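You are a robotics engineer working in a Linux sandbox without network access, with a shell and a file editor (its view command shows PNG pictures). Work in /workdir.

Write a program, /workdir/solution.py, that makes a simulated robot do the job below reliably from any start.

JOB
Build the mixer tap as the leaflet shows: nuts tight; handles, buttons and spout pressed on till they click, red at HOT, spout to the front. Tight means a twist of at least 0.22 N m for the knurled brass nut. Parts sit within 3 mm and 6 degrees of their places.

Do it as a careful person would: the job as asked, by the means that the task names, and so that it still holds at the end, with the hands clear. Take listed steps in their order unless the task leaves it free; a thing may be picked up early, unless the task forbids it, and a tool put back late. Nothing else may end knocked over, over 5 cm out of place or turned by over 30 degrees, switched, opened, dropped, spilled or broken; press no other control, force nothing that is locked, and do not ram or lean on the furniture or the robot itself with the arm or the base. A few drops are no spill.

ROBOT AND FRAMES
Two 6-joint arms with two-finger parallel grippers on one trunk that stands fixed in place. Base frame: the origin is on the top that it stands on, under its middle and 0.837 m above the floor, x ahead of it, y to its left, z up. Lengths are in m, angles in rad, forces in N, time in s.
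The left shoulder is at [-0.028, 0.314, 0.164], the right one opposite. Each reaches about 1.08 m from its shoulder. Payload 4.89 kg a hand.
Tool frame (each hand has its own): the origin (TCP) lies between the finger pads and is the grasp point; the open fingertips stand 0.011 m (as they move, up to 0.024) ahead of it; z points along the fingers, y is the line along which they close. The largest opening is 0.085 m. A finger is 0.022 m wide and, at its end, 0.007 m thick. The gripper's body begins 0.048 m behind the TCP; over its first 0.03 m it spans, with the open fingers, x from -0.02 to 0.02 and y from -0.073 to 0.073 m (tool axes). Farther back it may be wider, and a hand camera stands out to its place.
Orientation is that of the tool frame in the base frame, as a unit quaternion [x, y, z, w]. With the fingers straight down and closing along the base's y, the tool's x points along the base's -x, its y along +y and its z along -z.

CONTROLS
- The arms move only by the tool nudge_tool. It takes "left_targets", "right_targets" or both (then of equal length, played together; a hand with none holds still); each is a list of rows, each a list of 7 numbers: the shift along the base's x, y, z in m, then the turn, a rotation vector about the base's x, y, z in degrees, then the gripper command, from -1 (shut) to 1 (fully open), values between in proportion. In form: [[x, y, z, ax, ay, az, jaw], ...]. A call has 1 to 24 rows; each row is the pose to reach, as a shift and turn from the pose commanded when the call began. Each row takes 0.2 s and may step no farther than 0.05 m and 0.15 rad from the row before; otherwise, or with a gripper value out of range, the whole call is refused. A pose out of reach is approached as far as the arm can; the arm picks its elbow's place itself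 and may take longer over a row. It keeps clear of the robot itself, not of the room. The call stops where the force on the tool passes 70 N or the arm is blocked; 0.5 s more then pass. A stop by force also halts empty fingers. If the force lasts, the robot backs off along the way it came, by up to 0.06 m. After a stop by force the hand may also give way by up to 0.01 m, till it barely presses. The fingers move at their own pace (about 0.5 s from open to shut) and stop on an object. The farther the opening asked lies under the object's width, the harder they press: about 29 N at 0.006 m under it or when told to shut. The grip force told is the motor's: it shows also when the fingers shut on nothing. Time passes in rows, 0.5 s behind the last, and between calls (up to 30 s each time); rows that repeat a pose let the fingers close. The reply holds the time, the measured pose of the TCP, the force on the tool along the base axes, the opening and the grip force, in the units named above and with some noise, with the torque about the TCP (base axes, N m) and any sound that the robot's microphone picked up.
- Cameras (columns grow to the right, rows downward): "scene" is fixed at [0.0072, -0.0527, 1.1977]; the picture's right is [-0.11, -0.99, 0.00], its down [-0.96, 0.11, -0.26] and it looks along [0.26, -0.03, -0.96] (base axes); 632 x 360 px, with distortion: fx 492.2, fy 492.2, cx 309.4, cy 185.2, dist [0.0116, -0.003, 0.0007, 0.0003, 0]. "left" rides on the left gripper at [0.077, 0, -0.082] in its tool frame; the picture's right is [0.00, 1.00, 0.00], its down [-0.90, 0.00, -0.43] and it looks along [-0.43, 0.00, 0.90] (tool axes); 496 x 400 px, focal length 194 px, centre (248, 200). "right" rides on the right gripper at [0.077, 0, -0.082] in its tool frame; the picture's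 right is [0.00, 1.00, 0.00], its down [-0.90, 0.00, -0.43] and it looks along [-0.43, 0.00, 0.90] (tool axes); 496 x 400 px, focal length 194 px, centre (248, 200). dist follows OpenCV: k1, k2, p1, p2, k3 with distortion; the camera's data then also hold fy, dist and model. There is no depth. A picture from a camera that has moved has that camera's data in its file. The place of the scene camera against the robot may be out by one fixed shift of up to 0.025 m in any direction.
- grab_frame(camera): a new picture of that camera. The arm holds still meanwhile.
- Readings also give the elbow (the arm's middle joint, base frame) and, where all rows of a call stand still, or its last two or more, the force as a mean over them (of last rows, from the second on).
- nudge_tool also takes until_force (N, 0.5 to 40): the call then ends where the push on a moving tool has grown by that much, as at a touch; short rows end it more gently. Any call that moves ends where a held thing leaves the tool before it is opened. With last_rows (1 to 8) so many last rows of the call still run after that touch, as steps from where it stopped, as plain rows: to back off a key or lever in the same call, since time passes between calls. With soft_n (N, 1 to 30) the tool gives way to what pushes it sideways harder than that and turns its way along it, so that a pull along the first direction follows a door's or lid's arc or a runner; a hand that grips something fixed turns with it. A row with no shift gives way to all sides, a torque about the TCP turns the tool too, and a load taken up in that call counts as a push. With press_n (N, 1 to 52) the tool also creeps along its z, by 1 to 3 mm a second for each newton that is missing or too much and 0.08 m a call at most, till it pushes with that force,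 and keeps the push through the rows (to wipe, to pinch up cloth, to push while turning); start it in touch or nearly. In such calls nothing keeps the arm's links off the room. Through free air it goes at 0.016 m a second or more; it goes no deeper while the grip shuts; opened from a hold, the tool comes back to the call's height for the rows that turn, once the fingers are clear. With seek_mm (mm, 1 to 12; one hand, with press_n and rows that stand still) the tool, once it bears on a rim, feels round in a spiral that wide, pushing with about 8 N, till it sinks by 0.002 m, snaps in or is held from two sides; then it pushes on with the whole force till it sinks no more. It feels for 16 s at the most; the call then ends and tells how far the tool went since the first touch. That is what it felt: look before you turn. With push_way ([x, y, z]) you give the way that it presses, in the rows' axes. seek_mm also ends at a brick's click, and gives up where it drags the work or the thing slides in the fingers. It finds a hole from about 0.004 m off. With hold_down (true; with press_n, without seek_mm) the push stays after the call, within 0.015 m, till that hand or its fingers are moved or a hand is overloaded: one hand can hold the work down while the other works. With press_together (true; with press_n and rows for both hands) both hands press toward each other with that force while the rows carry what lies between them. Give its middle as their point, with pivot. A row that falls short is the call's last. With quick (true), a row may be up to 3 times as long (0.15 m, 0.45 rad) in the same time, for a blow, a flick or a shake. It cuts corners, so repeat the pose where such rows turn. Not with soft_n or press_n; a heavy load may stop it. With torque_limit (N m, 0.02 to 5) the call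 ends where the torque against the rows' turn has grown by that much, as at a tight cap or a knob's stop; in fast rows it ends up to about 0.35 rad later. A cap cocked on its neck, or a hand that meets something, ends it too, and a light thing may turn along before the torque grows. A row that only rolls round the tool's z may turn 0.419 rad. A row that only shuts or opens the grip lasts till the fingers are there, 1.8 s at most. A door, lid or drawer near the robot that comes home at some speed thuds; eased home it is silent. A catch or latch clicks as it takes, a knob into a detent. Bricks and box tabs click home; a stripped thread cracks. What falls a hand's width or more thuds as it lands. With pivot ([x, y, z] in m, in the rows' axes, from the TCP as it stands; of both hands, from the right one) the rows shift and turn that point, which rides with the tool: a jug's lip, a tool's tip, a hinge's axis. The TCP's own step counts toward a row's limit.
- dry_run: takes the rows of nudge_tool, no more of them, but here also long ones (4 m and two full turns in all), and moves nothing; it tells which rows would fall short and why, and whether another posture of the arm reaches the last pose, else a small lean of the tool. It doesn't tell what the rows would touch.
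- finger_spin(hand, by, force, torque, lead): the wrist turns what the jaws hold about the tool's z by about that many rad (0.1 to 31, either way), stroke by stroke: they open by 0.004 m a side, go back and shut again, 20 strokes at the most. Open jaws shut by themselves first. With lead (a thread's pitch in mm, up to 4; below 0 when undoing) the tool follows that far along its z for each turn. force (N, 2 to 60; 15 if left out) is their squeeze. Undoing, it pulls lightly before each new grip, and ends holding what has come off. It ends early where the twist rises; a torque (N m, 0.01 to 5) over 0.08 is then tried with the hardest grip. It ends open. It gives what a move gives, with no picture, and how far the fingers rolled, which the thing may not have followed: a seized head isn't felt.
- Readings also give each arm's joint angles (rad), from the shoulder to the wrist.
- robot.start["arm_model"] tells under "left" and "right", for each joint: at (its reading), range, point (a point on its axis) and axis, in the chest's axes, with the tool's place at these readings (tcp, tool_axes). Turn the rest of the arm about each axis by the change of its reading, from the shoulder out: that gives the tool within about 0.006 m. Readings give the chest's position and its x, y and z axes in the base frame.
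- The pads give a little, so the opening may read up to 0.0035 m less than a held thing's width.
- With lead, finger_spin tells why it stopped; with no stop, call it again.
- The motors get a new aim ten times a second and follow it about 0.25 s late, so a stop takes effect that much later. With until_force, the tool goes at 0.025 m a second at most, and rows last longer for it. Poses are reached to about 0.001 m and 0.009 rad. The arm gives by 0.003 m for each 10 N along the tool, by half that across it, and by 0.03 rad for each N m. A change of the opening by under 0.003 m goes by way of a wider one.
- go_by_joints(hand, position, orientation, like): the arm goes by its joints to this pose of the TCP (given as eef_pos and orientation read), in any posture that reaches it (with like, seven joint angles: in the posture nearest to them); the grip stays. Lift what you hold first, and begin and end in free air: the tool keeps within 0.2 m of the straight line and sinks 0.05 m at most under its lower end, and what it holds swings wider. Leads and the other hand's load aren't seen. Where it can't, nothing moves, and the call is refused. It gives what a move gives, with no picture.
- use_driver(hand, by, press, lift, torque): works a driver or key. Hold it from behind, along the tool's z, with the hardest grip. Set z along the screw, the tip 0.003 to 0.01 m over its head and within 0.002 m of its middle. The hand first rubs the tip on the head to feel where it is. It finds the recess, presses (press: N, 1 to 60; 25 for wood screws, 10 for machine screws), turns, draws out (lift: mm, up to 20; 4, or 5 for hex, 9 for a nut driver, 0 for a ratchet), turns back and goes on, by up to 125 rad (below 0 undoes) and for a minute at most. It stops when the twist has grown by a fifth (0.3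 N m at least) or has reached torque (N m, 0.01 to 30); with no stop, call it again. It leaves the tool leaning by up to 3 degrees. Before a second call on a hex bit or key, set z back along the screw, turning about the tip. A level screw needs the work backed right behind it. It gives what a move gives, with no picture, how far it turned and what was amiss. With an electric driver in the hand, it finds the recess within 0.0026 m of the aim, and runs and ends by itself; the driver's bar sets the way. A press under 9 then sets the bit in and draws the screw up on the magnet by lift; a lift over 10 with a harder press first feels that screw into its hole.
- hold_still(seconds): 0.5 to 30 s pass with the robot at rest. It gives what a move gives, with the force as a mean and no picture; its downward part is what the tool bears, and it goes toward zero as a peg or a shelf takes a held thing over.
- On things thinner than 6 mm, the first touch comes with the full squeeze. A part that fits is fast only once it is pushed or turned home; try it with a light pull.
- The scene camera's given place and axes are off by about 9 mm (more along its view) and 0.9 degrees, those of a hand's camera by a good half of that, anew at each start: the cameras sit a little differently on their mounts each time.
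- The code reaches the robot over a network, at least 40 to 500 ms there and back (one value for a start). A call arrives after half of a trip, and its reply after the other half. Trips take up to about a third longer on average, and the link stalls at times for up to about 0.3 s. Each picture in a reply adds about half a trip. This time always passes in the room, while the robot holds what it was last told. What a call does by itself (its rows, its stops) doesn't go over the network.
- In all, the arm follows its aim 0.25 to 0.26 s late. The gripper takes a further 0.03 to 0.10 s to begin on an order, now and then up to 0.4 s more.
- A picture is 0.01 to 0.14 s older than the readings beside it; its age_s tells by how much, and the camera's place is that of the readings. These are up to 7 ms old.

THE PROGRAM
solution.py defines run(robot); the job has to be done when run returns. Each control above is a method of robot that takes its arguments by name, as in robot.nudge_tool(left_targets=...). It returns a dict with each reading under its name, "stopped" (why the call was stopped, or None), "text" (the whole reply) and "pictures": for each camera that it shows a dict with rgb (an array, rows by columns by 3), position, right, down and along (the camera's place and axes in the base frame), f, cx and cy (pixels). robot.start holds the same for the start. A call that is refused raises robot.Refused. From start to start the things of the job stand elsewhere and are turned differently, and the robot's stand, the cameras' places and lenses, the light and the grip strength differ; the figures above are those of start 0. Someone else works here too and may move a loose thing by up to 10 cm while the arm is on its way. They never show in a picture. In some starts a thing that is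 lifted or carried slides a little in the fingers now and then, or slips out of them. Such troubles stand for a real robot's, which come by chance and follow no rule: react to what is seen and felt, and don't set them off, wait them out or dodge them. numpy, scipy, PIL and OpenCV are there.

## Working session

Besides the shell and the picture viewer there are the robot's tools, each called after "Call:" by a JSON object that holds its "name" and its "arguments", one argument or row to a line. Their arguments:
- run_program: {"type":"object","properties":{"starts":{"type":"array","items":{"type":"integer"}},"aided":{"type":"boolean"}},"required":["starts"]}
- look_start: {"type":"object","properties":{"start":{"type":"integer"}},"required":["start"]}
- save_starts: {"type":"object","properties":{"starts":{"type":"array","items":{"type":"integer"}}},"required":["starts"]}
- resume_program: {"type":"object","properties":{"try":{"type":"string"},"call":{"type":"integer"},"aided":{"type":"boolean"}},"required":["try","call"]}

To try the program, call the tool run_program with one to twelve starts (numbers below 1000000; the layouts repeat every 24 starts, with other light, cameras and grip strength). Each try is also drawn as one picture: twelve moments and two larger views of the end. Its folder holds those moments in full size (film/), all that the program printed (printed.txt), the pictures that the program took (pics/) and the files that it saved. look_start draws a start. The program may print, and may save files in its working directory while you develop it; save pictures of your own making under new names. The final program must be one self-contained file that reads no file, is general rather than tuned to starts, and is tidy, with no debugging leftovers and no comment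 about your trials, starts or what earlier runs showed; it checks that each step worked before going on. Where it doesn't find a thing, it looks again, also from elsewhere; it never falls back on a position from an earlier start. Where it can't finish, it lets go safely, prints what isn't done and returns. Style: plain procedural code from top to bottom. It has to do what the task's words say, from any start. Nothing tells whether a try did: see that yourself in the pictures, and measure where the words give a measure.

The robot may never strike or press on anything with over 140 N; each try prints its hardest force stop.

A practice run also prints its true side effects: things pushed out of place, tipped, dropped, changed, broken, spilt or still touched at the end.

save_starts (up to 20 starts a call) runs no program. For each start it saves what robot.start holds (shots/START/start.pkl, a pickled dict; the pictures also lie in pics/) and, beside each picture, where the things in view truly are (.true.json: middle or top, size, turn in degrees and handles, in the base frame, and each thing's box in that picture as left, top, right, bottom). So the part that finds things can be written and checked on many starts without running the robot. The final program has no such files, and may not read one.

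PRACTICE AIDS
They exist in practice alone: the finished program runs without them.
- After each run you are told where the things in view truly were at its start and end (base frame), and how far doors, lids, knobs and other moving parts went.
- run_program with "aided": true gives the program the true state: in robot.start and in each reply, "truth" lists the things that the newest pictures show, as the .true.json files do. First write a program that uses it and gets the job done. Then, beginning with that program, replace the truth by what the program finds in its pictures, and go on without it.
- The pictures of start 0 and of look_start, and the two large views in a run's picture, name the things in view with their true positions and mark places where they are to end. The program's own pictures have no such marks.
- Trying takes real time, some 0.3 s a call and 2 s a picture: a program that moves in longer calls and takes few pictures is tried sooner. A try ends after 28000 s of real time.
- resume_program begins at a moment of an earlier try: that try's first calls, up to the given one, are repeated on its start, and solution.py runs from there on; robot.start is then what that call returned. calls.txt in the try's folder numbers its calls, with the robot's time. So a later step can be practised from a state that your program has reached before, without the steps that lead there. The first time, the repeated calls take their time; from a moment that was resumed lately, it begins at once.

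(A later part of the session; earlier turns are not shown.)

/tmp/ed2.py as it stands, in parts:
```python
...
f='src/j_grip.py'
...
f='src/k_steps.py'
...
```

Call:
{"name": "run_program", "arguments": {
  "starts": [1201,1203,1205,1208,1210,1212,1215,1218,1220,1223]
}}

```text
start 1201: the program ran to its end; ended at 1527 s after 867 calls; force stops 0; side effects: none; picture: runs/046_start1201/film.png
truly, at the start (base frame, m): mixer body middle [0.341, -0.046, 0.029], turned -104.0 degrees; orange seal middle [0.197, -0.285, 0.022], turned -90.0 degrees; orange seal middle [0.197, -0.345, 0.022], turned -90.0 degrees; orange seal middle [0.197, -0.405, 0.022], turned -90.0 degrees; valve cartridge middle [0.329, -0.212, 0.026], turned 27.0 degrees; bell cover middle [0.452, -0.318, 0.017], turned -64.0 degrees; valve cartridge middle [0.203, -0.169, 0.026], turned 86.0 degrees; bell cover middle [0.487, -0.507, 0.017], turned -51.0 degrees; riser pipe middle [0.392, -0.38, 0.061], turned -90.0 degrees; coil spring middle [0.113, -0.303, 0.012], turned 90.0 degrees; black collar middle [0.14, -0.584, 0.005], turned 176.0 degrees; knurled brass nut middle [0.141, -0.205, 0.007], turned -156.0 degrees; knurled brass nut middle [0.253, -0.313, 0.017], turned 8.0 degrees; knurled brass nut middle [0.457, -0.215, 0.007], turned 18.0 degrees; cross handle middle [0.327, -0.441, 0.025], turned -90.0 degrees; cross handle middle [0.327, -0.52, 0.025], turned -90.0 degrees
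truly, at the end (base frame, m): mixer body middle [0.34, -0.046, 0.029], turned -105.0 degrees; bell cover middle [0.359, 0.027, 0.065], turned -50.0 degrees; bell cover middle [0.321, -0.12, 0.063], turned 24.0 degrees; riser pipe middle [0.34, -0.046, 0.1], turned -74.0 degrees; coil spring middle [0.34, -0.046, 0.094], turned 32.0 degrees; black collar middle [0.34, -0.046, 0.129], turned -60.0 degrees; knurled brass nut middle [0.34, -0.046, 0.056], turned -145.0 degrees; cross handle middle [0.36, 0.027, 0.097], turned -15.0 degrees; red button middle [0.36, 0.027, 0.112], turned 30.0 degrees; cross handle middle [0.321, -0.12, 0.096], turned -15.0 degrees; blue button middle [0.321, -0.12, 0.111], turned 30.0 degrees; swan neck middle [0.291, -0.034, 0.197], turned -105.0 degrees; tap nozzle middle [0.491, 0.318, 0.211], turned to -0.0 degrees (shut 0.0, open 28.0); checked cloth middle [0.212, 0.213, 0.01]; tap hose middle [0.595, 0.311, 0.346], turned to -0.0 degrees (shut 0.0, open 22.0); tap lever middle [0.609, 0.305, 0.123], turned to 0.0 degrees (shut 0.0, open 90.0)
truly, parts that move: tap nozzle turns from 0 (shut) to 28 (open) degrees: -0 at the start, -0 to -0 on the way, -0 at the end; tap hose turns from 0 (shut) to 22 (open) degrees: -0 at the start, -0 to -0 on the way, -0 at the end; tap lever turns from 0 (shut) to 90 (open) degrees: 0 at the start, 0 to 0 on the way, 0 at the end
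The nut at HOT is tight at 0.34 N m.
The nut at COLD is tight at 0.51 N m.
The nut in the middle is tight at 0.45 N m.
The tap is built.

start 1203: the program ran to its end; ended at 1493 s after 852 calls; force stops 0; side effects: none; picture: runs/046_start1203/film.png
truly, at the start (base frame, m): mixer body middle [0.344, -0.124, 0.028], turned 93.0 degrees; orange seal middle [0.248, -0.335, 0.022], turned -90.0 degrees; orange seal middle [0.248, -0.395, 0.022], turned -90.0 degrees; orange seal middle [0.248, -0.455, 0.022], turned -90.0 degrees; valve cartridge middle [0.502, -0.279, 0.026], turned 123.0 degrees; bell cover middle [0.202, -0.247, 0.017], turned 163.0 degrees; valve cartridge middle [0.514, -0.519, 0.026], turned -118.0 degrees; bell cover middle [0.459, -0.199, 0.017], turned -105.0 degrees; riser pipe middle [0.443, -0.43, 0.061], turned -90.0 degrees; coil spring middle [0.495, -0.461, 0.03], turned -178.0 degrees; black collar middle [0.38, -0.383, 0.015], turned 108.0 degrees; knurled brass nut middle [0.405, -0.3, 0.016], turned 158.0 degrees; knurled brass nut middle [0.29, -0.626, 0.007], turned 141.0 degrees; knurled brass nut middle [0.503, -0.383, 0.007], turned -17.0 degrees; cross handle middle [0.378, -0.491, 0.025], turned -90.0 degrees; red button middle [0.248, -0.515, 0.024], turned -90.0 degrees
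truly, at the end (base frame, m): mixer body middle [0.342, -0.125, 0.028], turned 93.0 degrees; bell cover middle [0.339, -0.049, 0.063], turned -167.0 degrees; valve cartridge middle [0.338, -0.049, 0.074], turned -60.0 degrees; bell cover middle [0.346, -0.2, 0.063], turned -90.0 degrees; riser pipe middle [0.342, -0.125, 0.099], turned -45.0 degrees; coil spring middle [0.341, -0.125, 0.093], turned -126.0 degrees; black collar middle [0.343, -0.124, 0.128], turned 155.0 degrees; knurled brass nut middle [0.342, -0.125, 0.056], turned -108.0 degrees; cross handle middle [0.346, -0.2, 0.096], turned 3.0 degrees; red button middle [0.346, -0.2, 0.11], turned -49.0 degrees; cross handle middle [0.339, -0.049, 0.096], turned 3.0 degrees; blue button middle [0.339, -0.049, 0.11], turned -24.0 degrees; swan neck middle [0.393, -0.122, 0.196], turned 92.0 degrees; tap nozzle middle [0.541, 0.268, 0.211], turned to -0.0 degrees (shut 0.0, open 28.0); checked cloth middle [0.262, 0.163, 0.01]; tap hose middle [0.645, 0.261, 0.346], turned to -0.0 degrees (shut 0.0, open 22.0)
truly, parts that move: tap nozzle turns from 0 (shut) to 28 (open) degrees: -0 at the start, -0 to -0 on the way, -0 at the end; tap hose turns from 0 (shut) to 22 (open) degrees: -0 at the start, -0 to -0 on the way, -0 at the end
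The nut at HOT is tight at 0.42 N m.
The nut at COLD is tight at 0.42 N m.
The nut in the middle is tight at 0.33 N m.
Trying again, as the blue button slipped out of the fingers.
The tap is built.

start 1205: the program ran to its end; ended at 1781 s after 889 calls; force stops 0; side effects: none; picture: runs/046_start1205/film.png
truly, at the start (base frame, m): mixer body middle [0.337, -0.049, 0.028], turned -89.0 degrees; orange seal middle [0.247, -0.235, 0.022], turned -90.0 degrees; orange seal middle [0.247, -0.295, 0.022], turned -90.0 degrees; orange seal middle [0.247, -0.355, 0.022], turned -90.0 degrees; valve cartridge middle [0.499, -0.162, 0.026], turned 76.0 degrees; bell cover middle [0.463, -0.014, 0.017], turned 46.0 degrees; valve cartridge middle [0.344, -0.178, 0.016], turned 8.0 degrees; riser pipe middle [0.442, -0.33, 0.061], turned -90.0 degrees; coil spring middle [0.193, -0.46, 0.03], turned 63.0 degrees; black collar middle [0.186, -0.258, 0.005], turned -80.0 degrees; knurled brass nut middle [0.506, -0.33, 0.007], turned -54.0 degrees; knurled brass nut middle [0.556, -0.463, 0.007], turned -118.0 degrees; cross handle middle [0.359, -0.376, 0.025], turned 107.0 degrees; red button middle [0.247, -0.415, 0.024], turned -90.0 degrees; cross handle middle [0.377, -0.47, 0.025], turned -90.0 degrees; blue button middle [0.247, -0.475, 0.024], turned -90.0 degrees
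truly, at the end (base frame, m): mixer body middle [0.337, -0.048, 0.028], turned -89.0 degrees; bell cover middle [0.336, 0.028, 0.063], turned 52.0 degrees; bell cover middle [0.338, -0.124, 0.063], turned -6.0 degrees; riser pipe middle [0.336, -0.048, 0.099], turned -75.0 degrees; coil spring middle [0.336, -0.049, 0.093], turned 92.0 degrees; black collar middle [0.337, -0.048, 0.128], turned -51.0 degrees; knurled brass nut middle [0.337, -0.048, 0.056], turned -121.0 degrees; cross handle middle [0.336, 0.028, 0.096], turned 91.0 degrees; red button middle [0.336, 0.028, 0.11], turned -61.0 degrees; cross handle middle [0.338, -0.124, 0.096], turned 1.0 degrees; blue button middle [0.338, -0.124, 0.11], turned -75.0 degrees; swan neck middle [0.285, -0.049, 0.196], turned -89.0 degrees; checked cloth middle [0.262, 0.263, 0.01]; tap nozzle middle [0.541, 0.368, 0.211], turned to -0.0 degrees (shut 0.0, open 28.0); tap hose middle [0.645, 0.361, 0.346], turned to -0.0 degrees (shut 0.0, open 22.0); tap lever middle [0.659, 0.355, 0.123], turned to 0.0 degrees (shut 0.0, open 90.0)
truly, parts that move: tap nozzle turns from 0 (shut) to 28 (open) degrees: -0 at the start, -0 to -0 on the way, -0 at the end; tap hose turns from 0 (shut) to 22 (open) degrees: -0 at the start, -0 to -0 on the way, -0 at the end; tap lever turns from 0 (shut) to 90 (open) degrees: 0 at the start, 0 to 0 on the way, 0 at the end
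Trying again, as the cartridge is not where it was.
The nut at HOT is tight at 0.38 N m.
The nut at COLD is tight at 0.39 N m.
The nut in the middle is tight at 0.39 N m.
Trying again, as the cover has slid in the fingers.
Trying again, as the cover is not where it was.
The tap is built.

start 1208: the program ran to its end; ended at 1564 s after 849 calls; force stops 0; side effects: none; picture: runs/046_start1208/film.png
truly, at the start (base frame, m): mixer body middle [0.288, 0.097, 0.028], turned -34.0 degrees; orange seal middle [0.247, -0.185, 0.022], turned -90.0 degrees; orange seal middle [0.247, -0.245, 0.022], turned -90.0 degrees; orange seal middle [0.247, -0.305, 0.022], turned -90.0 degrees; valve cartridge middle [0.532, -0.393, 0.009], turned 51.0 degrees; bell cover middle [0.19, -0.349, 0.017], turned 70.0 degrees; valve cartridge middle [0.517, -0.28, 0.026], turned -146.0 degrees; bell cover middle [0.193, -0.146, 0.017], turned -111.0 degrees; riser pipe middle [0.442, -0.28, 0.061], turned -90.0 degrees; coil spring middle [0.447, -0.49, 0.03], turned -159.0 degrees; black collar middle [0.312, -0.367, 0.015], turned -90.0 degrees; knurled brass nut middle [0.289, -0.156, 0.017], turned 88.0 degrees; knurled brass nut middle [0.365, -0.159, 0.017], turned -154.0 degrees; knurled brass nut middle [0.468, 0.07, 0.007], turned -39.0 degrees; cross handle middle [0.377, -0.341, 0.025], turned -90.0 degrees; red button middle [0.247, -0.365, 0.024], turned -90.0 degrees
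truly, at the end (base frame, m): mixer body middle [0.288, 0.096, 0.028], turned -34.0 degrees; bell cover middle [0.351, 0.054, 0.063], turned 103.0 degrees; bell cover middle [0.224, 0.138, 0.063], turned -95.0 degrees; coil spring middle [0.287, 0.097, 0.093], turned -68.0 degrees; black collar middle [0.288, 0.096, 0.128], turned -61.0 degrees; knurled brass nut middle [0.288, 0.096, 0.056], turned -40.0 degrees; cross handle middle [0.225, 0.139, 0.096], turned -34.0 degrees; red button middle [0.225, 0.139, 0.11], turned -59.0 degrees; cross handle middle [0.351, 0.054, 0.096], turned -34.0 degrees; blue button middle [0.351, 0.054, 0.11], turned -60.0 degrees; swan neck middle [0.259, 0.054, 0.196], turned -34.0 degrees; checked cloth middle [0.262, 0.313, 0.01]; tap nozzle middle [0.541, 0.418, 0.211], turned to -0.0 degrees (shut 0.0, open 28.0); tap hose middle [0.645, 0.411, 0.346], turned to -0.0 degrees (shut 0.0, open 22.0); tap lever middle [0.659, 0.405, 0.123], turned to 0.0 degrees (shut 0.0, open 90.0); tap spout middle [0.699, 0.404, 0.238], turned to -0.0 degrees (shut 0.0, open 60.0)
truly, parts that move: tap nozzle turns from 0 (shut) to 28 (open) degrees: -0 at the start, -0 to -0 on the way, -0 at the end; tap hose turns from 0 (shut) to 22 (open) degrees: -0 at the start, -0 to -0 on the way, -0 at the end; tap lever turns from 0 (shut) to 90 (open) degrees: 0 at the start, 0 to 0 on the way, 0 at the end; tap spout turns from 0 (shut) to 60 (open) degrees: -0 at the start, -0 to -0 on the way, -0 at the end
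The nut at HOT is tight at 0.39 N m.
The nut at COLD is tight at 0.47 N m.
The nut in the middle is tight at 0.39 N m.
The tap is built.

start 1210: the program ran to its end; ended at 1594 s after 890 calls; force stops 0; side effects: none; picture: runs/046_start1210/film.png
truly, at the start (base frame, m): mixer body middle [0.329, 0.029, 0.028], turned -178.0 degrees; orange seal middle [0.248, -0.235, 0.022], turned -90.0 degrees; orange seal middle [0.248, -0.295, 0.022], turned -90.0 degrees; orange seal middle [0.248, -0.355, 0.022], turned -90.0 degrees; valve cartridge middle [0.502, -0.386, 0.026], turned -10.0 degrees; bell cover middle [0.506, -0.224, 0.017], turned -12.0 degrees; valve cartridge middle [0.185, -0.322, 0.026], turned 139.0 degrees; bell cover middle [0.32, -0.074, 0.017], turned -88.0 degrees; riser pipe middle [0.443, -0.33, 0.061], turned -90.0 degrees; coil spring middle [0.199, -0.224, 0.03], turned -165.0 degrees; black collar middle [0.487, -0.307, 0.01], turned 9.0 degrees; knurled brass nut middle [0.191, -0.505, 0.007], turned 44.0 degrees; knurled brass nut middle [0.467, -0.15, 0.007], turned -100.0 degrees; knurled brass nut middle [0.209, -0.135, 0.007], turned -102.0 degrees; cross handle middle [0.378, -0.391, 0.025], turned -90.0 degrees; red button middle [0.248, -0.415, 0.024], turned -90.0 degrees
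truly, at the end (base frame, m): mixer body middle [0.329, 0.028, 0.028], turned -178.0 degrees; bell cover middle [0.252, 0.026, 0.063], turned 33.0 degrees; bell cover middle [0.405, 0.032, 0.063], turned -88.0 degrees; coil spring middle [0.329, 0.028, 0.093], turned -138.0 degrees; black collar middle [0.328, 0.028, 0.128], turned 23.0 degrees; knurled brass nut middle [0.329, 0.028, 0.056], turned 131.0 degrees; cross handle middle [0.253, 0.025, 0.096], turned 2.0 degrees; red button middle [0.405, 0.031, 0.11], turned -60.0 degrees; cross handle middle [0.405, 0.031, 0.096], turned 2.0 degrees; blue button middle [0.253, 0.025, 0.11], turned -75.0 degrees; swan neck middle [0.326, 0.079, 0.196], turned -178.0 degrees; checked cloth middle [0.262, 0.263, 0.01]; tap nozzle middle [0.541, 0.368, 0.211], turned to -0.0 degrees (shut 0.0, open 28.0); tap hose middle [0.645, 0.361, 0.346], turned to -0.0 degrees (shut 0.0, open 22.0); tap lever middle [0.659, 0.356, 0.123], turned to 0.0 degrees (shut 0.0, open 90.0); tap spout middle [0.699, 0.354, 0.238], turned to -0.0 degrees (shut 0.0, open 60.0)
truly, parts that move: tap nozzle turns from 0 (shut) to 28 (open) degrees: -0 at the start, -0 to -0 on the way, -0 at the end; tap hose turns from 0 (shut) to 22 (open) degrees: -0 at the start, -0 to -0 on the way, -0 at the end; tap lever turns from 0 (shut) to 90 (open) degrees: 0 at the start, 0 to 0 on the way, 0 at the end; tap spout turns from 0 (shut) to 60 (open) degrees: -0 at the start, -0 to -0 on the way, -0 at the end
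The nut at HOT is tight at 0.36 N m.
The nut at COLD is tight at 0.43 N m.
The nut in the middle is tight at 0.43 N m.
The tap is built.

start 1212: the program ran to its end; ended at 2174 s after 1239 calls; force stops 0; side effects: none; picture: runs/046_start1212/film.png
truly, at the start (base frame, m): mixer body middle [0.257, -0.015, 0.028], turned -30.0 degrees; orange seal middle [0.247, -0.235, 0.022], turned -90.0 degrees; orange seal middle [0.247, -0.295, 0.022], turned -90.0 degrees; orange seal middle [0.247, -0.355, 0.022], turned -90.0 degrees; valve cartridge middle [0.201, -0.249, 0.026], turned -84.0 degrees; bell cover middle [0.481, -0.129, 0.017], turned -45.0 degrees; valve cartridge middle [0.256, -0.528, 0.026], turned -151.0 degrees; bell cover middle [0.336, -0.164, 0.017], turned -172.0 degrees; riser pipe middle [0.442, -0.33, 0.061], turned -90.0 degrees; coil spring middle [0.513, -0.256, 0.012], turned -90.0 degrees; black collar middle [0.197, -0.333, 0.005], turned 68.0 degrees; knurled brass nut middle [0.44, -0.021, 0.007], turned 51.0 degrees; knurled brass nut middle [0.53, -0.458, 0.007], turned 29.0 degrees; knurled brass nut middle [0.202, -0.387, 0.013], turned -175.0 degrees; cross handle middle [0.377, -0.391, 0.025], turned -90.0 degrees; red button middle [0.247, -0.415, 0.024], turned -90.0 degrees
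truly, at the end (base frame, m): mixer body middle [0.257, -0.016, 0.028], turned -30.0 degrees; bell cover middle [0.323, -0.054, 0.063], turned -45.0 degrees; bell cover middle [0.19, 0.023, 0.063], turned 159.0 degrees; coil spring middle [0.257, -0.016, 0.093], turned -4.0 degrees; black collar middle [0.256, -0.016, 0.128], turned 84.0 degrees; knurled brass nut middle [0.257, -0.016, 0.056], turned -145.0 degrees; cross handle middle [0.191, 0.023, 0.096], turned -120.0 degrees; red button middle [0.191, 0.023, 0.11], turned -76.0 degrees; cross handle middle [0.322, -0.054, 0.096], turned -30.0 degrees; blue button middle [0.322, -0.054, 0.11], turned -45.0 degrees; swan neck middle [0.231, -0.06, 0.196], turned -30.0 degrees; checked cloth middle [0.262, 0.263, 0.01]; tap nozzle middle [0.541, 0.368, 0.211], turned to -0.0 degrees (shut 0.0, open 28.0); tap hose middle [0.645, 0.361, 0.346], turned to -0.0 degrees (shut 0.0, open 22.0); tap lever middle [0.659, 0.355, 0.123], turned to 0.0 degrees (shut 0.0, open 90.0); tap spout middle [0.699, 0.354, 0.238], turned to -0.0 degrees (shut 0.0, open 60.0)
truly, parts that move: tap nozzle turns from 0 (shut) to 28 (open) degrees: -0 at the start, -0 to -0 on the way, -0 at the end; tap hose turns from 0 (shut) to 22 (open) degrees: -0 at the start, -0 to -0 on the way, -0 at the end; tap lever turns from 0 (shut) to 90 (open) degrees: 0 at the start, 0 to 0 on the way, 0 at the end; tap spout turns from 0 (shut) to 60 (open) degrees: -0 at the start, -0 to -0 on the way, -0 at the end
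The nut at HOT is tight at 0.53 N m.
The nut at COLD is tight at 0.59 N m.
The nut in the middle is tight at 0.51 N m.
Trying again, as the cover does not go down to its seat.
Trying again, as the cover does not go down to its seat.
Trying again, as the cover does not go down to its seat.
Trying again, as the cover has shifted too far in the fingers.
Trying again, as the handle slipped out of the fingers.
Trying again, as the spring slipped out of the fingers.
The tap is built.

start 1215: the program ran to its end; ended at 1585 s after 852 calls; force stops 0; side effects: none; picture: runs/046_start1215/film.png
truly, at the start (base frame, m): mixer body middle [0.287, -0.129, 0.028], turned -98.0 degrees; orange seal middle [0.248, -0.335, 0.022], turned -90.0 degrees; orange seal middle [0.248, -0.395, 0.022], turned -90.0 degrees; orange seal middle [0.248, -0.455, 0.022], turned -90.0 degrees; valve cartridge middle [0.188, -0.289, 0.026], turned -57.0 degrees; bell cover middle [0.502, -0.36, 0.017], turned -63.0 degrees; valve cartridge middle [0.488, -0.517, 0.027], turned 93.0 degrees; bell cover middle [0.186, -0.477, 0.017], turned 131.0 degrees; riser pipe middle [0.443, -0.43, 0.061], turned -90.0 degrees; coil spring middle [0.31, -0.486, 0.04], turned 65.0 degrees; black collar middle [0.205, -0.396, 0.011], turned 53.0 degrees; knurled brass nut middle [0.497, -0.463, 0.007], turned 63.0 degrees; knurled brass nut middle [0.459, -0.208, 0.007], turned -141.0 degrees; knurled brass nut middle [0.347, -0.632, 0.007], turned 88.0 degrees; cross handle middle [0.377, -0.491, 0.025], turned -90.0 degrees; red button middle [0.248, -0.515, 0.024], turned -90.0 degrees
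truly, at the end (base frame, m): mixer body middle [0.285, -0.129, 0.028], turned -98.0 degrees; bell cover middle [0.296, -0.053, 0.063], turned -18.0 degrees; bell cover middle [0.275, -0.205, 0.063], turned 41.0 degrees; riser pipe middle [0.285, -0.129, 0.099], turned -30.0 degrees; coil spring middle [0.285, -0.129, 0.093], turned 142.0 degrees; black collar middle [0.285, -0.13, 0.128], turned 82.0 degrees; knurled brass nut middle [0.285, -0.129, 0.056], turned 164.0 degrees; cross handle middle [0.296, -0.054, 0.096], turned -8.0 degrees; red button middle [0.296, -0.054, 0.11], turned -45.0 degrees; cross handle middle [0.275, -0.205, 0.096], turned -8.0 degrees; blue button middle [0.275, -0.205, 0.11], turned -14.0 degrees; swan neck middle [0.235, -0.122, 0.196], turned -98.0 degrees; checked cloth middle [0.262, 0.163, 0.01]; tap hose middle [0.645, 0.261, 0.346], turned to -0.0 degrees (shut 0.0, open 22.0); tap lever middle [0.659, 0.256, 0.123], turned to 0.0 degrees (shut 0.0, open 90.0); tap spout middle [0.699, 0.254, 0.238], turned to -0.0 degrees (shut 0.0, open 60.0)
truly, parts that move: tap hose turns from 0 (shut) to 22 (open) degrees: -0 at the start, -0 to -0 on the way, -0 at the end; tap lever turns from 0 (shut) to 90 (open) degrees: 0 at the start, 0 to 0 on the way, 0 at the end; tap spout turns from 0 (shut) to 60 (open) degrees: -0 at the start, -0 to -0 on the way, -0 at the end
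The nut at HOT is tight at 0.44 N m.
The nut at COLD is tight at 0.34 N m.
The nut in the middle is tight at 0.36 N m.
The tap is built.

start 1218: the program ran to its end; ended at 1608 s after 935 calls; force stops 0; side effects: none; picture: runs/046_start1218/film.png
truly, at the start (base frame, m): mixer body middle [0.289, -0.072, 0.028], turned -43.0 degrees; orange seal middle [0.248, -0.335, 0.022], turned -90.0 degrees; orange seal middle [0.248, -0.395, 0.022], turned -90.0 degrees; valve cartridge middle [0.19, -0.383, 0.026], turned -130.0 degrees; bell cover middle [0.294, -0.251, 0.017], turned 50.0 degrees; valve cartridge middle [0.288, -0.328, 0.036], turned 65.0 degrees; bell cover middle [0.215, -0.252, 0.017], turned 74.0 degrees; riser pipe middle [0.443, -0.43, 0.061], turned -90.0 degrees; coil spring middle [0.327, -0.431, 0.04], turned -17.0 degrees; black collar middle [0.564, -0.51, 0.005], turned -125.0 degrees; knurled brass nut middle [0.495, -0.479, 0.007], turned 134.0 degrees; knurled brass nut middle [0.473, -0.256, 0.007], turned 121.0 degrees; knurled brass nut middle [0.474, -0.364, 0.017], turned 172.0 degrees; cross handle middle [0.378, -0.491, 0.025], turned -90.0 degrees; red button middle [0.248, -0.515, 0.024], turned -90.0 degrees; cross handle middle [0.378, -0.57, 0.025], turned -90.0 degrees
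truly, at the end (base frame, m): mixer body middle [0.289, -0.073, 0.028], turned -43.0 degrees; valve cartridge middle [0.344, -0.125, 0.074], turned -106.0 degrees; bell cover middle [0.233, -0.021, 0.063], turned 81.0 degrees; bell cover middle [0.343, -0.125, 0.063], turned 89.0 degrees; riser pipe middle [0.288, -0.073, 0.099], turned -36.0 degrees; coil spring middle [0.289, -0.073, 0.093], turned 39.0 degrees; black collar middle [0.288, -0.073, 0.128], turned -53.0 degrees; knurled brass nut middle [0.289, -0.073, 0.056], turned 138.0 degrees; cross handle middle [0.233, -0.021, 0.096], turned -43.0 degrees; red button middle [0.233, -0.021, 0.11], turned 15.0 degrees; cross handle middle [0.344, -0.124, 0.096], turned -43.0 degrees; blue button middle [0.344, -0.124, 0.11], turned 15.0 degrees; swan neck middle [0.254, -0.11, 0.196], turned -43.0 degrees; tap nozzle middle [0.541, 0.268, 0.211], turned to -0.0 degrees (shut 0.0, open 28.0); checked cloth middle [0.262, 0.163, 0.01]; tap hose middle [0.645, 0.261, 0.346], turned to -0.0 degrees (shut 0.0, open 22.0)
truly, parts that move: tap nozzle turns from 0 (shut) to 28 (open) degrees: -0 at the start, -0 to -0 on the way, -0 at the end; tap hose turns from 0 (shut) to 22 (open) degrees: -0 at the start, -0 to -0 on the way, -0 at the end
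The nut at HOT is tight at 0.37 N m.
The nut at COLD is tight at 0.48 N m.
Trying again, as the nut has not stayed in its place.
The nut in the middle is tight at 0.44 N m.
The tap is built.

start 1220: the program ran to its end; ended at 1416 s after 856 calls; force stops 0; side effects: none; picture: runs/046_start1220/film.png
truly, at the start (base frame, m): mixer body middle [0.249, -0.123, 0.028], turned 1.0 degrees; orange seal middle [0.197, -0.285, 0.022], turned -90.0 degrees; orange seal middle [0.197, -0.345, 0.022], turned -90.0 degrees; orange seal middle [0.197, -0.405, 0.022], turned -90.0 degrees; valve cartridge middle [0.329, -0.033, 0.026], turned -142.0 degrees; bell cover middle [0.453, -0.409, 0.017], turned 117.0 degrees; valve cartridge middle [0.151, -0.291, 0.026], turned -56.0 degrees; bell cover middle [0.448, -0.199, 0.017], turned -159.0 degrees; riser pipe middle [0.392, -0.38, 0.061], turned -90.0 degrees; coil spring middle [0.476, -0.533, 0.03], turned 25.0 degrees; black collar middle [0.24, -0.501, 0.015], turned -121.0 degrees; knurled brass nut middle [0.152, -0.511, 0.013], turned 62.0 degrees; knurled brass nut middle [0.408, -0.106, 0.007], turned -75.0 degrees; knurled brass nut middle [0.242, -0.226, 0.007], turned -68.0 degrees; cross handle middle [0.327, -0.441, 0.025], turned -90.0 degrees; cross handle middle [0.327, -0.52, 0.025], turned -90.0 degrees
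truly, at the end (base frame, m): mixer body middle [0.249, -0.122, 0.028], turned 1.0 degrees; valve cartridge middle [0.173, -0.123, 0.074], turned -158.0 degrees; bell cover middle [0.173, -0.123, 0.063], turned 177.0 degrees; valve cartridge middle [0.325, -0.121, 0.074], turned -40.0 degrees; bell cover middle [0.324, -0.121, 0.063], turned -145.0 degrees; riser pipe middle [0.249, -0.122, 0.099], turned -90.0 degrees; coil spring middle [0.249, -0.123, 0.093], turned 113.0 degrees; black collar middle [0.249, -0.122, 0.128], turned -30.0 degrees; knurled brass nut middle [0.249, -0.122, 0.056], turned 145.0 degrees; knurled brass nut middle [0.173, -0.123, 0.056], turned -103.0 degrees; knurled brass nut middle [0.325, -0.121, 0.056], turned -90.0 degrees; cross handle middle [0.173, -0.123, 0.096], turned 1.0 degrees; red button middle [0.173, -0.123, 0.11], turned 30.0 degrees; cross handle middle [0.325, -0.121, 0.096], turned 1.0 degrees; blue button middle [0.325, -0.121, 0.11], turned 15.0 degrees; swan neck middle [0.25, -0.173, 0.196], turned 2.0 degrees
truly, parts that move: tap nozzle turns from 0 (shut) to 28 (open) degrees: -0 at the start, -0 to -0 on the way, -0 at the end
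The nut at HOT is tight at 0.35 N m.
Trying again, as the fingers did not get the nut.
The nut at COLD is tight at 0.41 N m.
Trying again, as the right arm was held up on its way.
The nut in the middle is tight at 0.57 N m.
The tap is built.

start 1223: the program ran to its end; ended at 1594 s after 842 calls; force stops 0; side effects: none; picture: runs/046_start1223/film.png
truly, at the start (base frame, m): mixer body middle [0.318, -0.111, 0.028], turned 7.0 degrees; orange seal middle [0.248, -0.335, 0.022], turned -90.0 degrees; orange seal middle [0.248, -0.395, 0.022], turned -90.0 degrees; orange seal middle [0.248, -0.455, 0.022], turned -90.0 degrees; valve cartridge middle [0.488, -0.555, 0.027], turned 150.0 degrees; bell cover middle [0.424, -0.22, 0.017], turned 4.0 degrees; valve cartridge middle [0.506, -0.385, 0.026], turned 110.0 degrees; bell cover middle [0.378, -0.415, 0.027], turned -90.0 degrees; riser pipe middle [0.443, -0.43, 0.061], turned -90.0 degrees; coil spring middle [0.389, -0.64, 0.03], turned -59.0 degrees; black collar middle [0.504, -0.227, 0.005], turned 180.0 degrees; knurled brass nut middle [0.213, -0.249, 0.007], turned 75.0 degrees; knurled brass nut middle [0.314, -0.236, 0.007], turned 157.0 degrees; knurled brass nut middle [0.198, -0.575, 0.012], turned 157.0 degrees; cross handle middle [0.378, -0.491, 0.025], turned -90.0 degrees; red button middle [0.248, -0.515, 0.024], turned -90.0 degrees
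truly, at the end (base frame, m): mixer body middle [0.317, -0.112, 0.028], turned 8.0 degrees; valve cartridge middle [0.393, -0.101, 0.074], turned -151.0 degrees; bell cover middle [0.392, -0.102, 0.063], turned 20.0 degrees; valve cartridge middle [0.242, -0.122, 0.074], turned 111.0 degrees; bell cover middle [0.242, -0.121, 0.063], turned -30.0 degrees; riser pipe middle [0.317, -0.112, 0.099], turned -29.0 degrees; coil spring middle [0.317, -0.111, 0.093], turned 8.0 degrees; black collar middle [0.318, -0.111, 0.128], turned -150.0 degrees; knurled brass nut middle [0.393, -0.101, 0.056], turned 72.0 degrees; knurled brass nut middle [0.242, -0.122, 0.056], turned 155.0 degrees; knurled brass nut middle [0.317, -0.112, 0.056], turned -90.0 degrees; cross handle middle [0.242, -0.122, 0.096], turned 8.0 degrees; red button middle [0.242, -0.122, 0.11], turned -30.0 degrees; cross handle middle [0.393, -0.101, 0.096], turned 8.0 degrees; blue button middle [0.393, -0.101, 0.11], turned -1.0 degrees; swan neck middle [0.324, -0.162, 0.196], turned 8.0 degrees
The nut at HOT is tight at 0.37 N m.
The nut at COLD is tight at 0.49 N m.
Trying again, as the fingers did not get the nut.
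The nut in the middle is tight at 0.47 N m.
The tap is built.
```

```bash
cd /workdir; cmp solution.py runs/046_start1201/solution.py && echo "solution.py is the file that ran"; python3 - <<'E'
from PIL import Image, ImageDraw
import os,glob
ds=sorted(glob.glob('runs/046_*'))
W=Image.new('RGB',(496*4,400*3))
for k,r in enumerate(ds):
    d=r+'/pics'
    fs=sorted([f for f in os.listdir(d) if f.endswith('png')],key=lambda f:int(f.split('_')[0]))
    im=Image.open(d+'/'+fs[-1]).convert('RGB'); ImageDraw.Draw(im).text((4,386),r[5:],fill=(255,255,0))
    W.paste(im,(496*(k%4),400*(k//4)))
W.save('v/e046.png')
W=Image.new('RGB',(640*3,370*4))
for k,r in enumerate(ds):
    im=Image.open(sorted(glob.glob(r+'/film/*.png'))[-1]).convert('RGB'); im.thumbnail((640,370)); ImageDraw.Draw(im).text((4,4),r[5:],fill=(255,255,0))
    W.paste(im,(640*(k%3),370*(k//3)))
W.save('v/e046s.png')
E
grep -n "#" solution.py | grep -iv "^[0-9]*:# ---" | cut -c1-170
```

```text
solution.py is the file that ran
17:now = SimpleNamespace()  # what the program knows of the robot and of the things round it
168:# Balls along the arm: the link of the chain, how far along it, the radius.
324:# Space that the arms keep out of, as low and high corners: wall, wall cupboards, the sink's tap, the counter's end and its bottles.
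327:NEAREST_SIDE_WALL, SIDE_WALL_TO_TRAY = 0.55, 1.0  # the tray stands at the counter's other end
402:GIVE = 0.0003  # how far the arm yields to a newton along the tool
646:# The edges that show on a finger, in mm from the middle of its pad's tip.
870:# Poses of each hand for looking over the whole top: x, y, z, yaw and lean (degrees).
880:# Colours against the counter's (brightness, red over green, green over blue) and how far they stray.
887:# How each kind of part may rest, likeliest first: its tilt and the step between the headings to try (degrees).
896:                  "cover": (0.42, 0.7)}  # of a part's edges and of its colour
1307:# For each thing to hold (mm): its width in the fingers, how near to its foot they may come, and the top of the band that they can hold.
1313:# The tilts (degrees) at which a part may be let go, with their drawbacks: it stands, drops onto its foot, or lies ready to be stood up.
1343:    wedging = (0.03 if "pin" in holds_on(part) else 0.006) * (hold == "handle")  # leaning pads tilt a handle between its arms
1708:# For each kind, heights of its foot (mm): under which it has passed all rims, where the fingers let go, where it ends; and the push (N).
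1713:# The least likeness of a fitted part's edges and of its colour.
1718:ASIDES = [0.62 * MM * np.sqrt(k + 0.3) * heading(GOLDEN_ANGLE * k) for k in range(44)]  # a spiral that covers a disc evenly
2055:    now.clicked, now.clicks = False, 0  # whether a click was heard of late; the clicks less the pops
2060:    now.failed, now.mirages = [], []  # grips that did not hold; parts that seemed to be there and were not
```

View /workdir/v/e046.png

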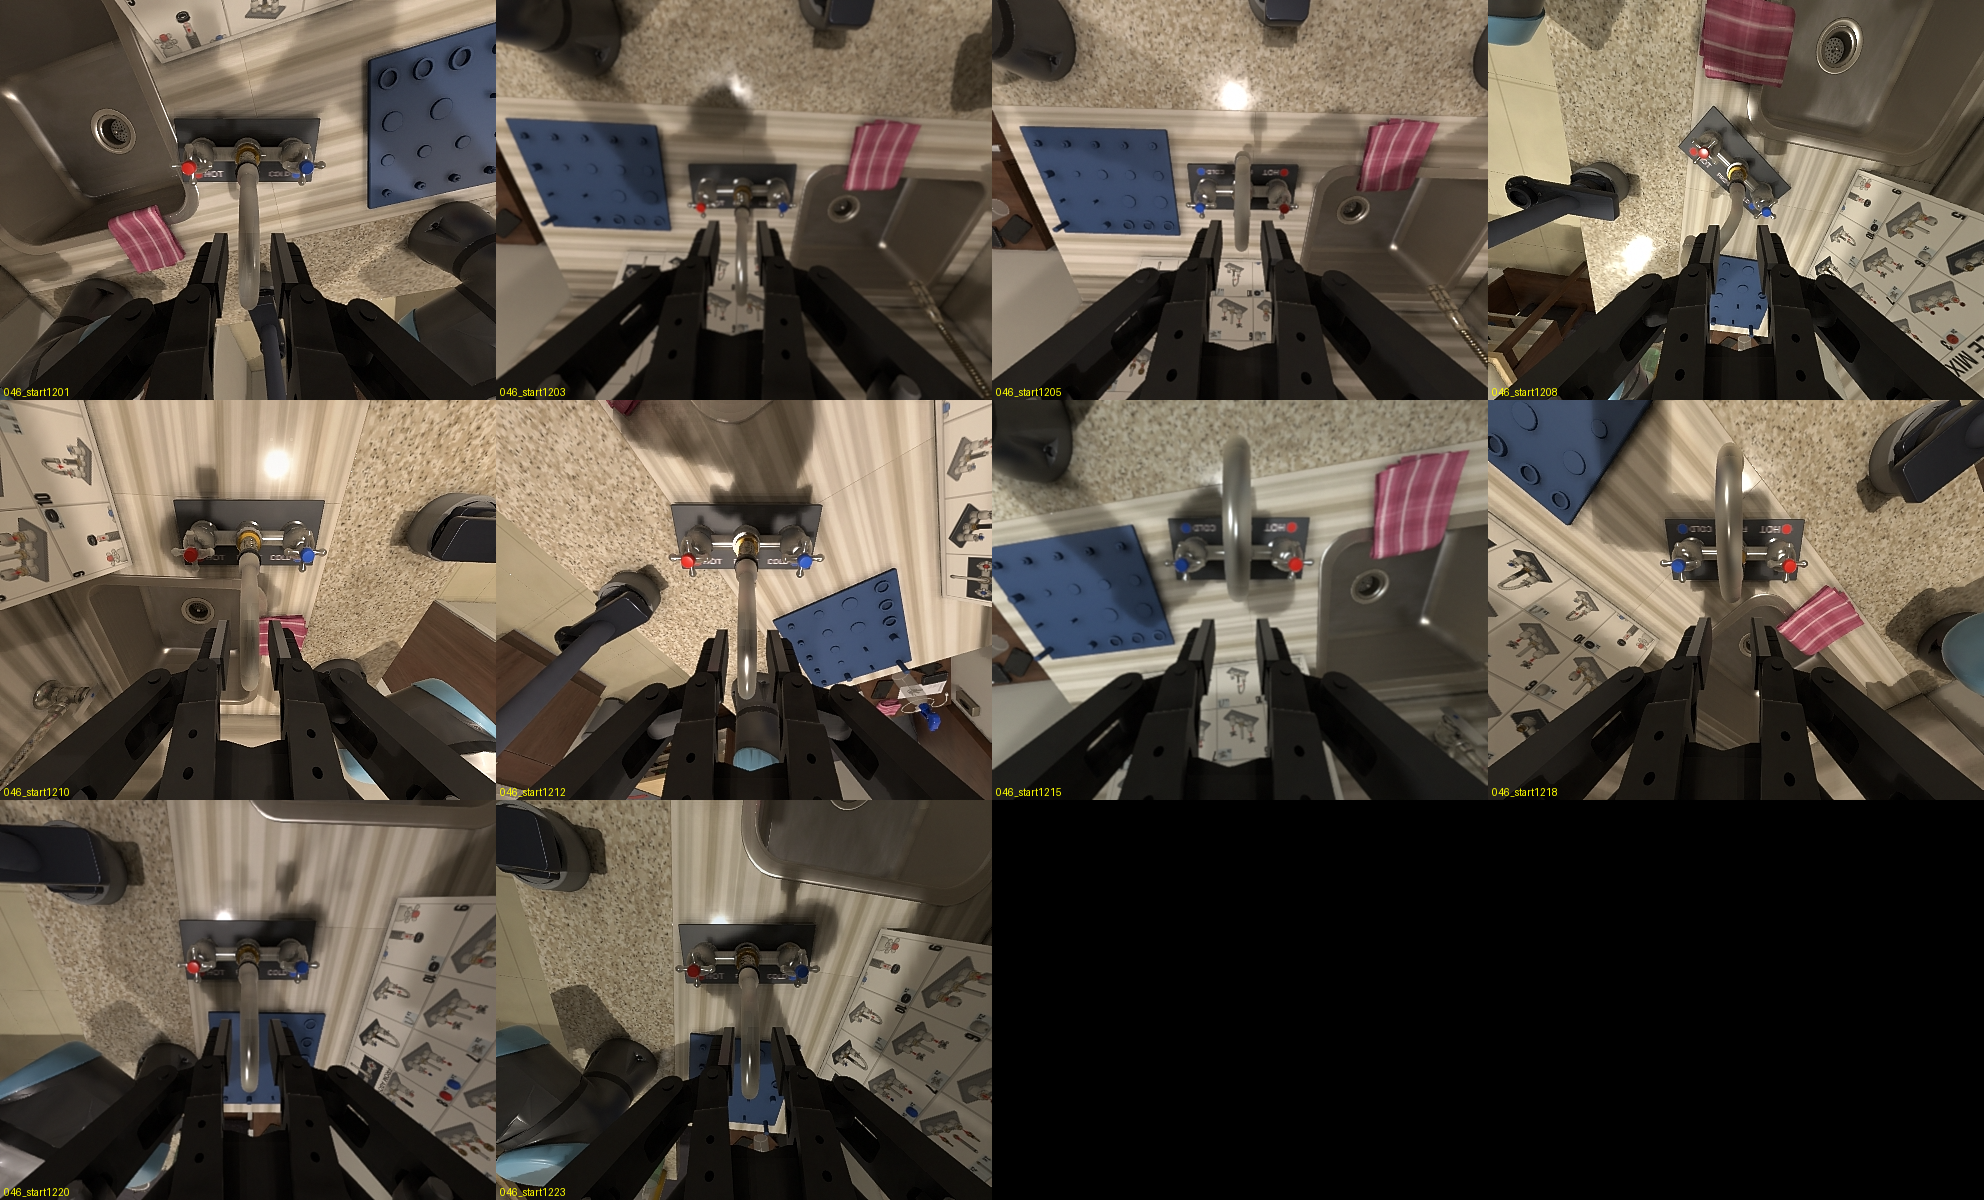

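View /workdir/v/e046s.png

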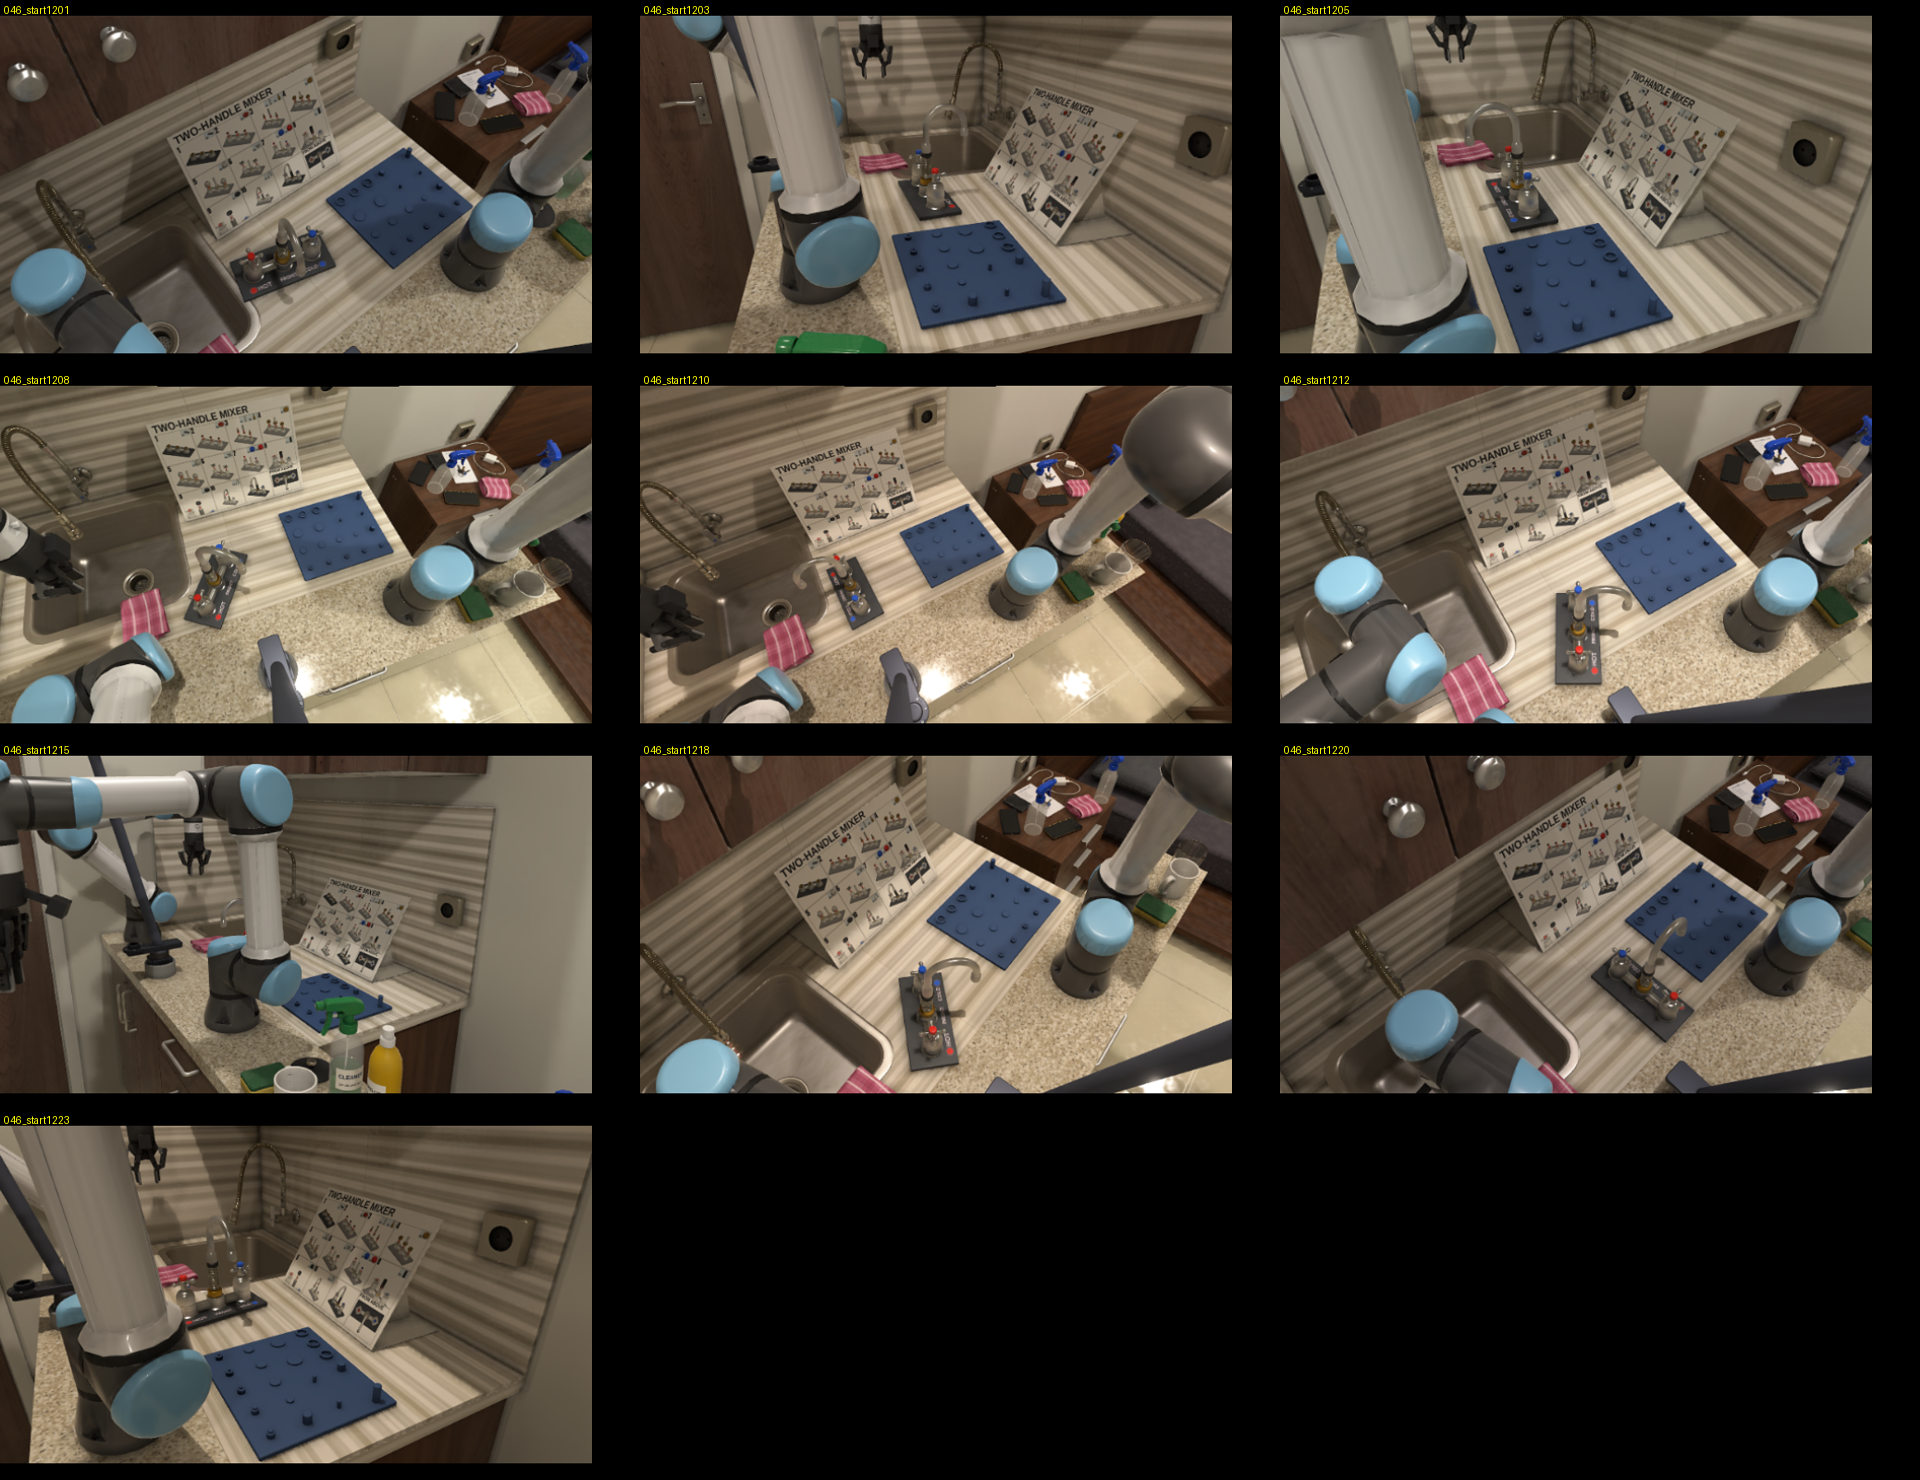

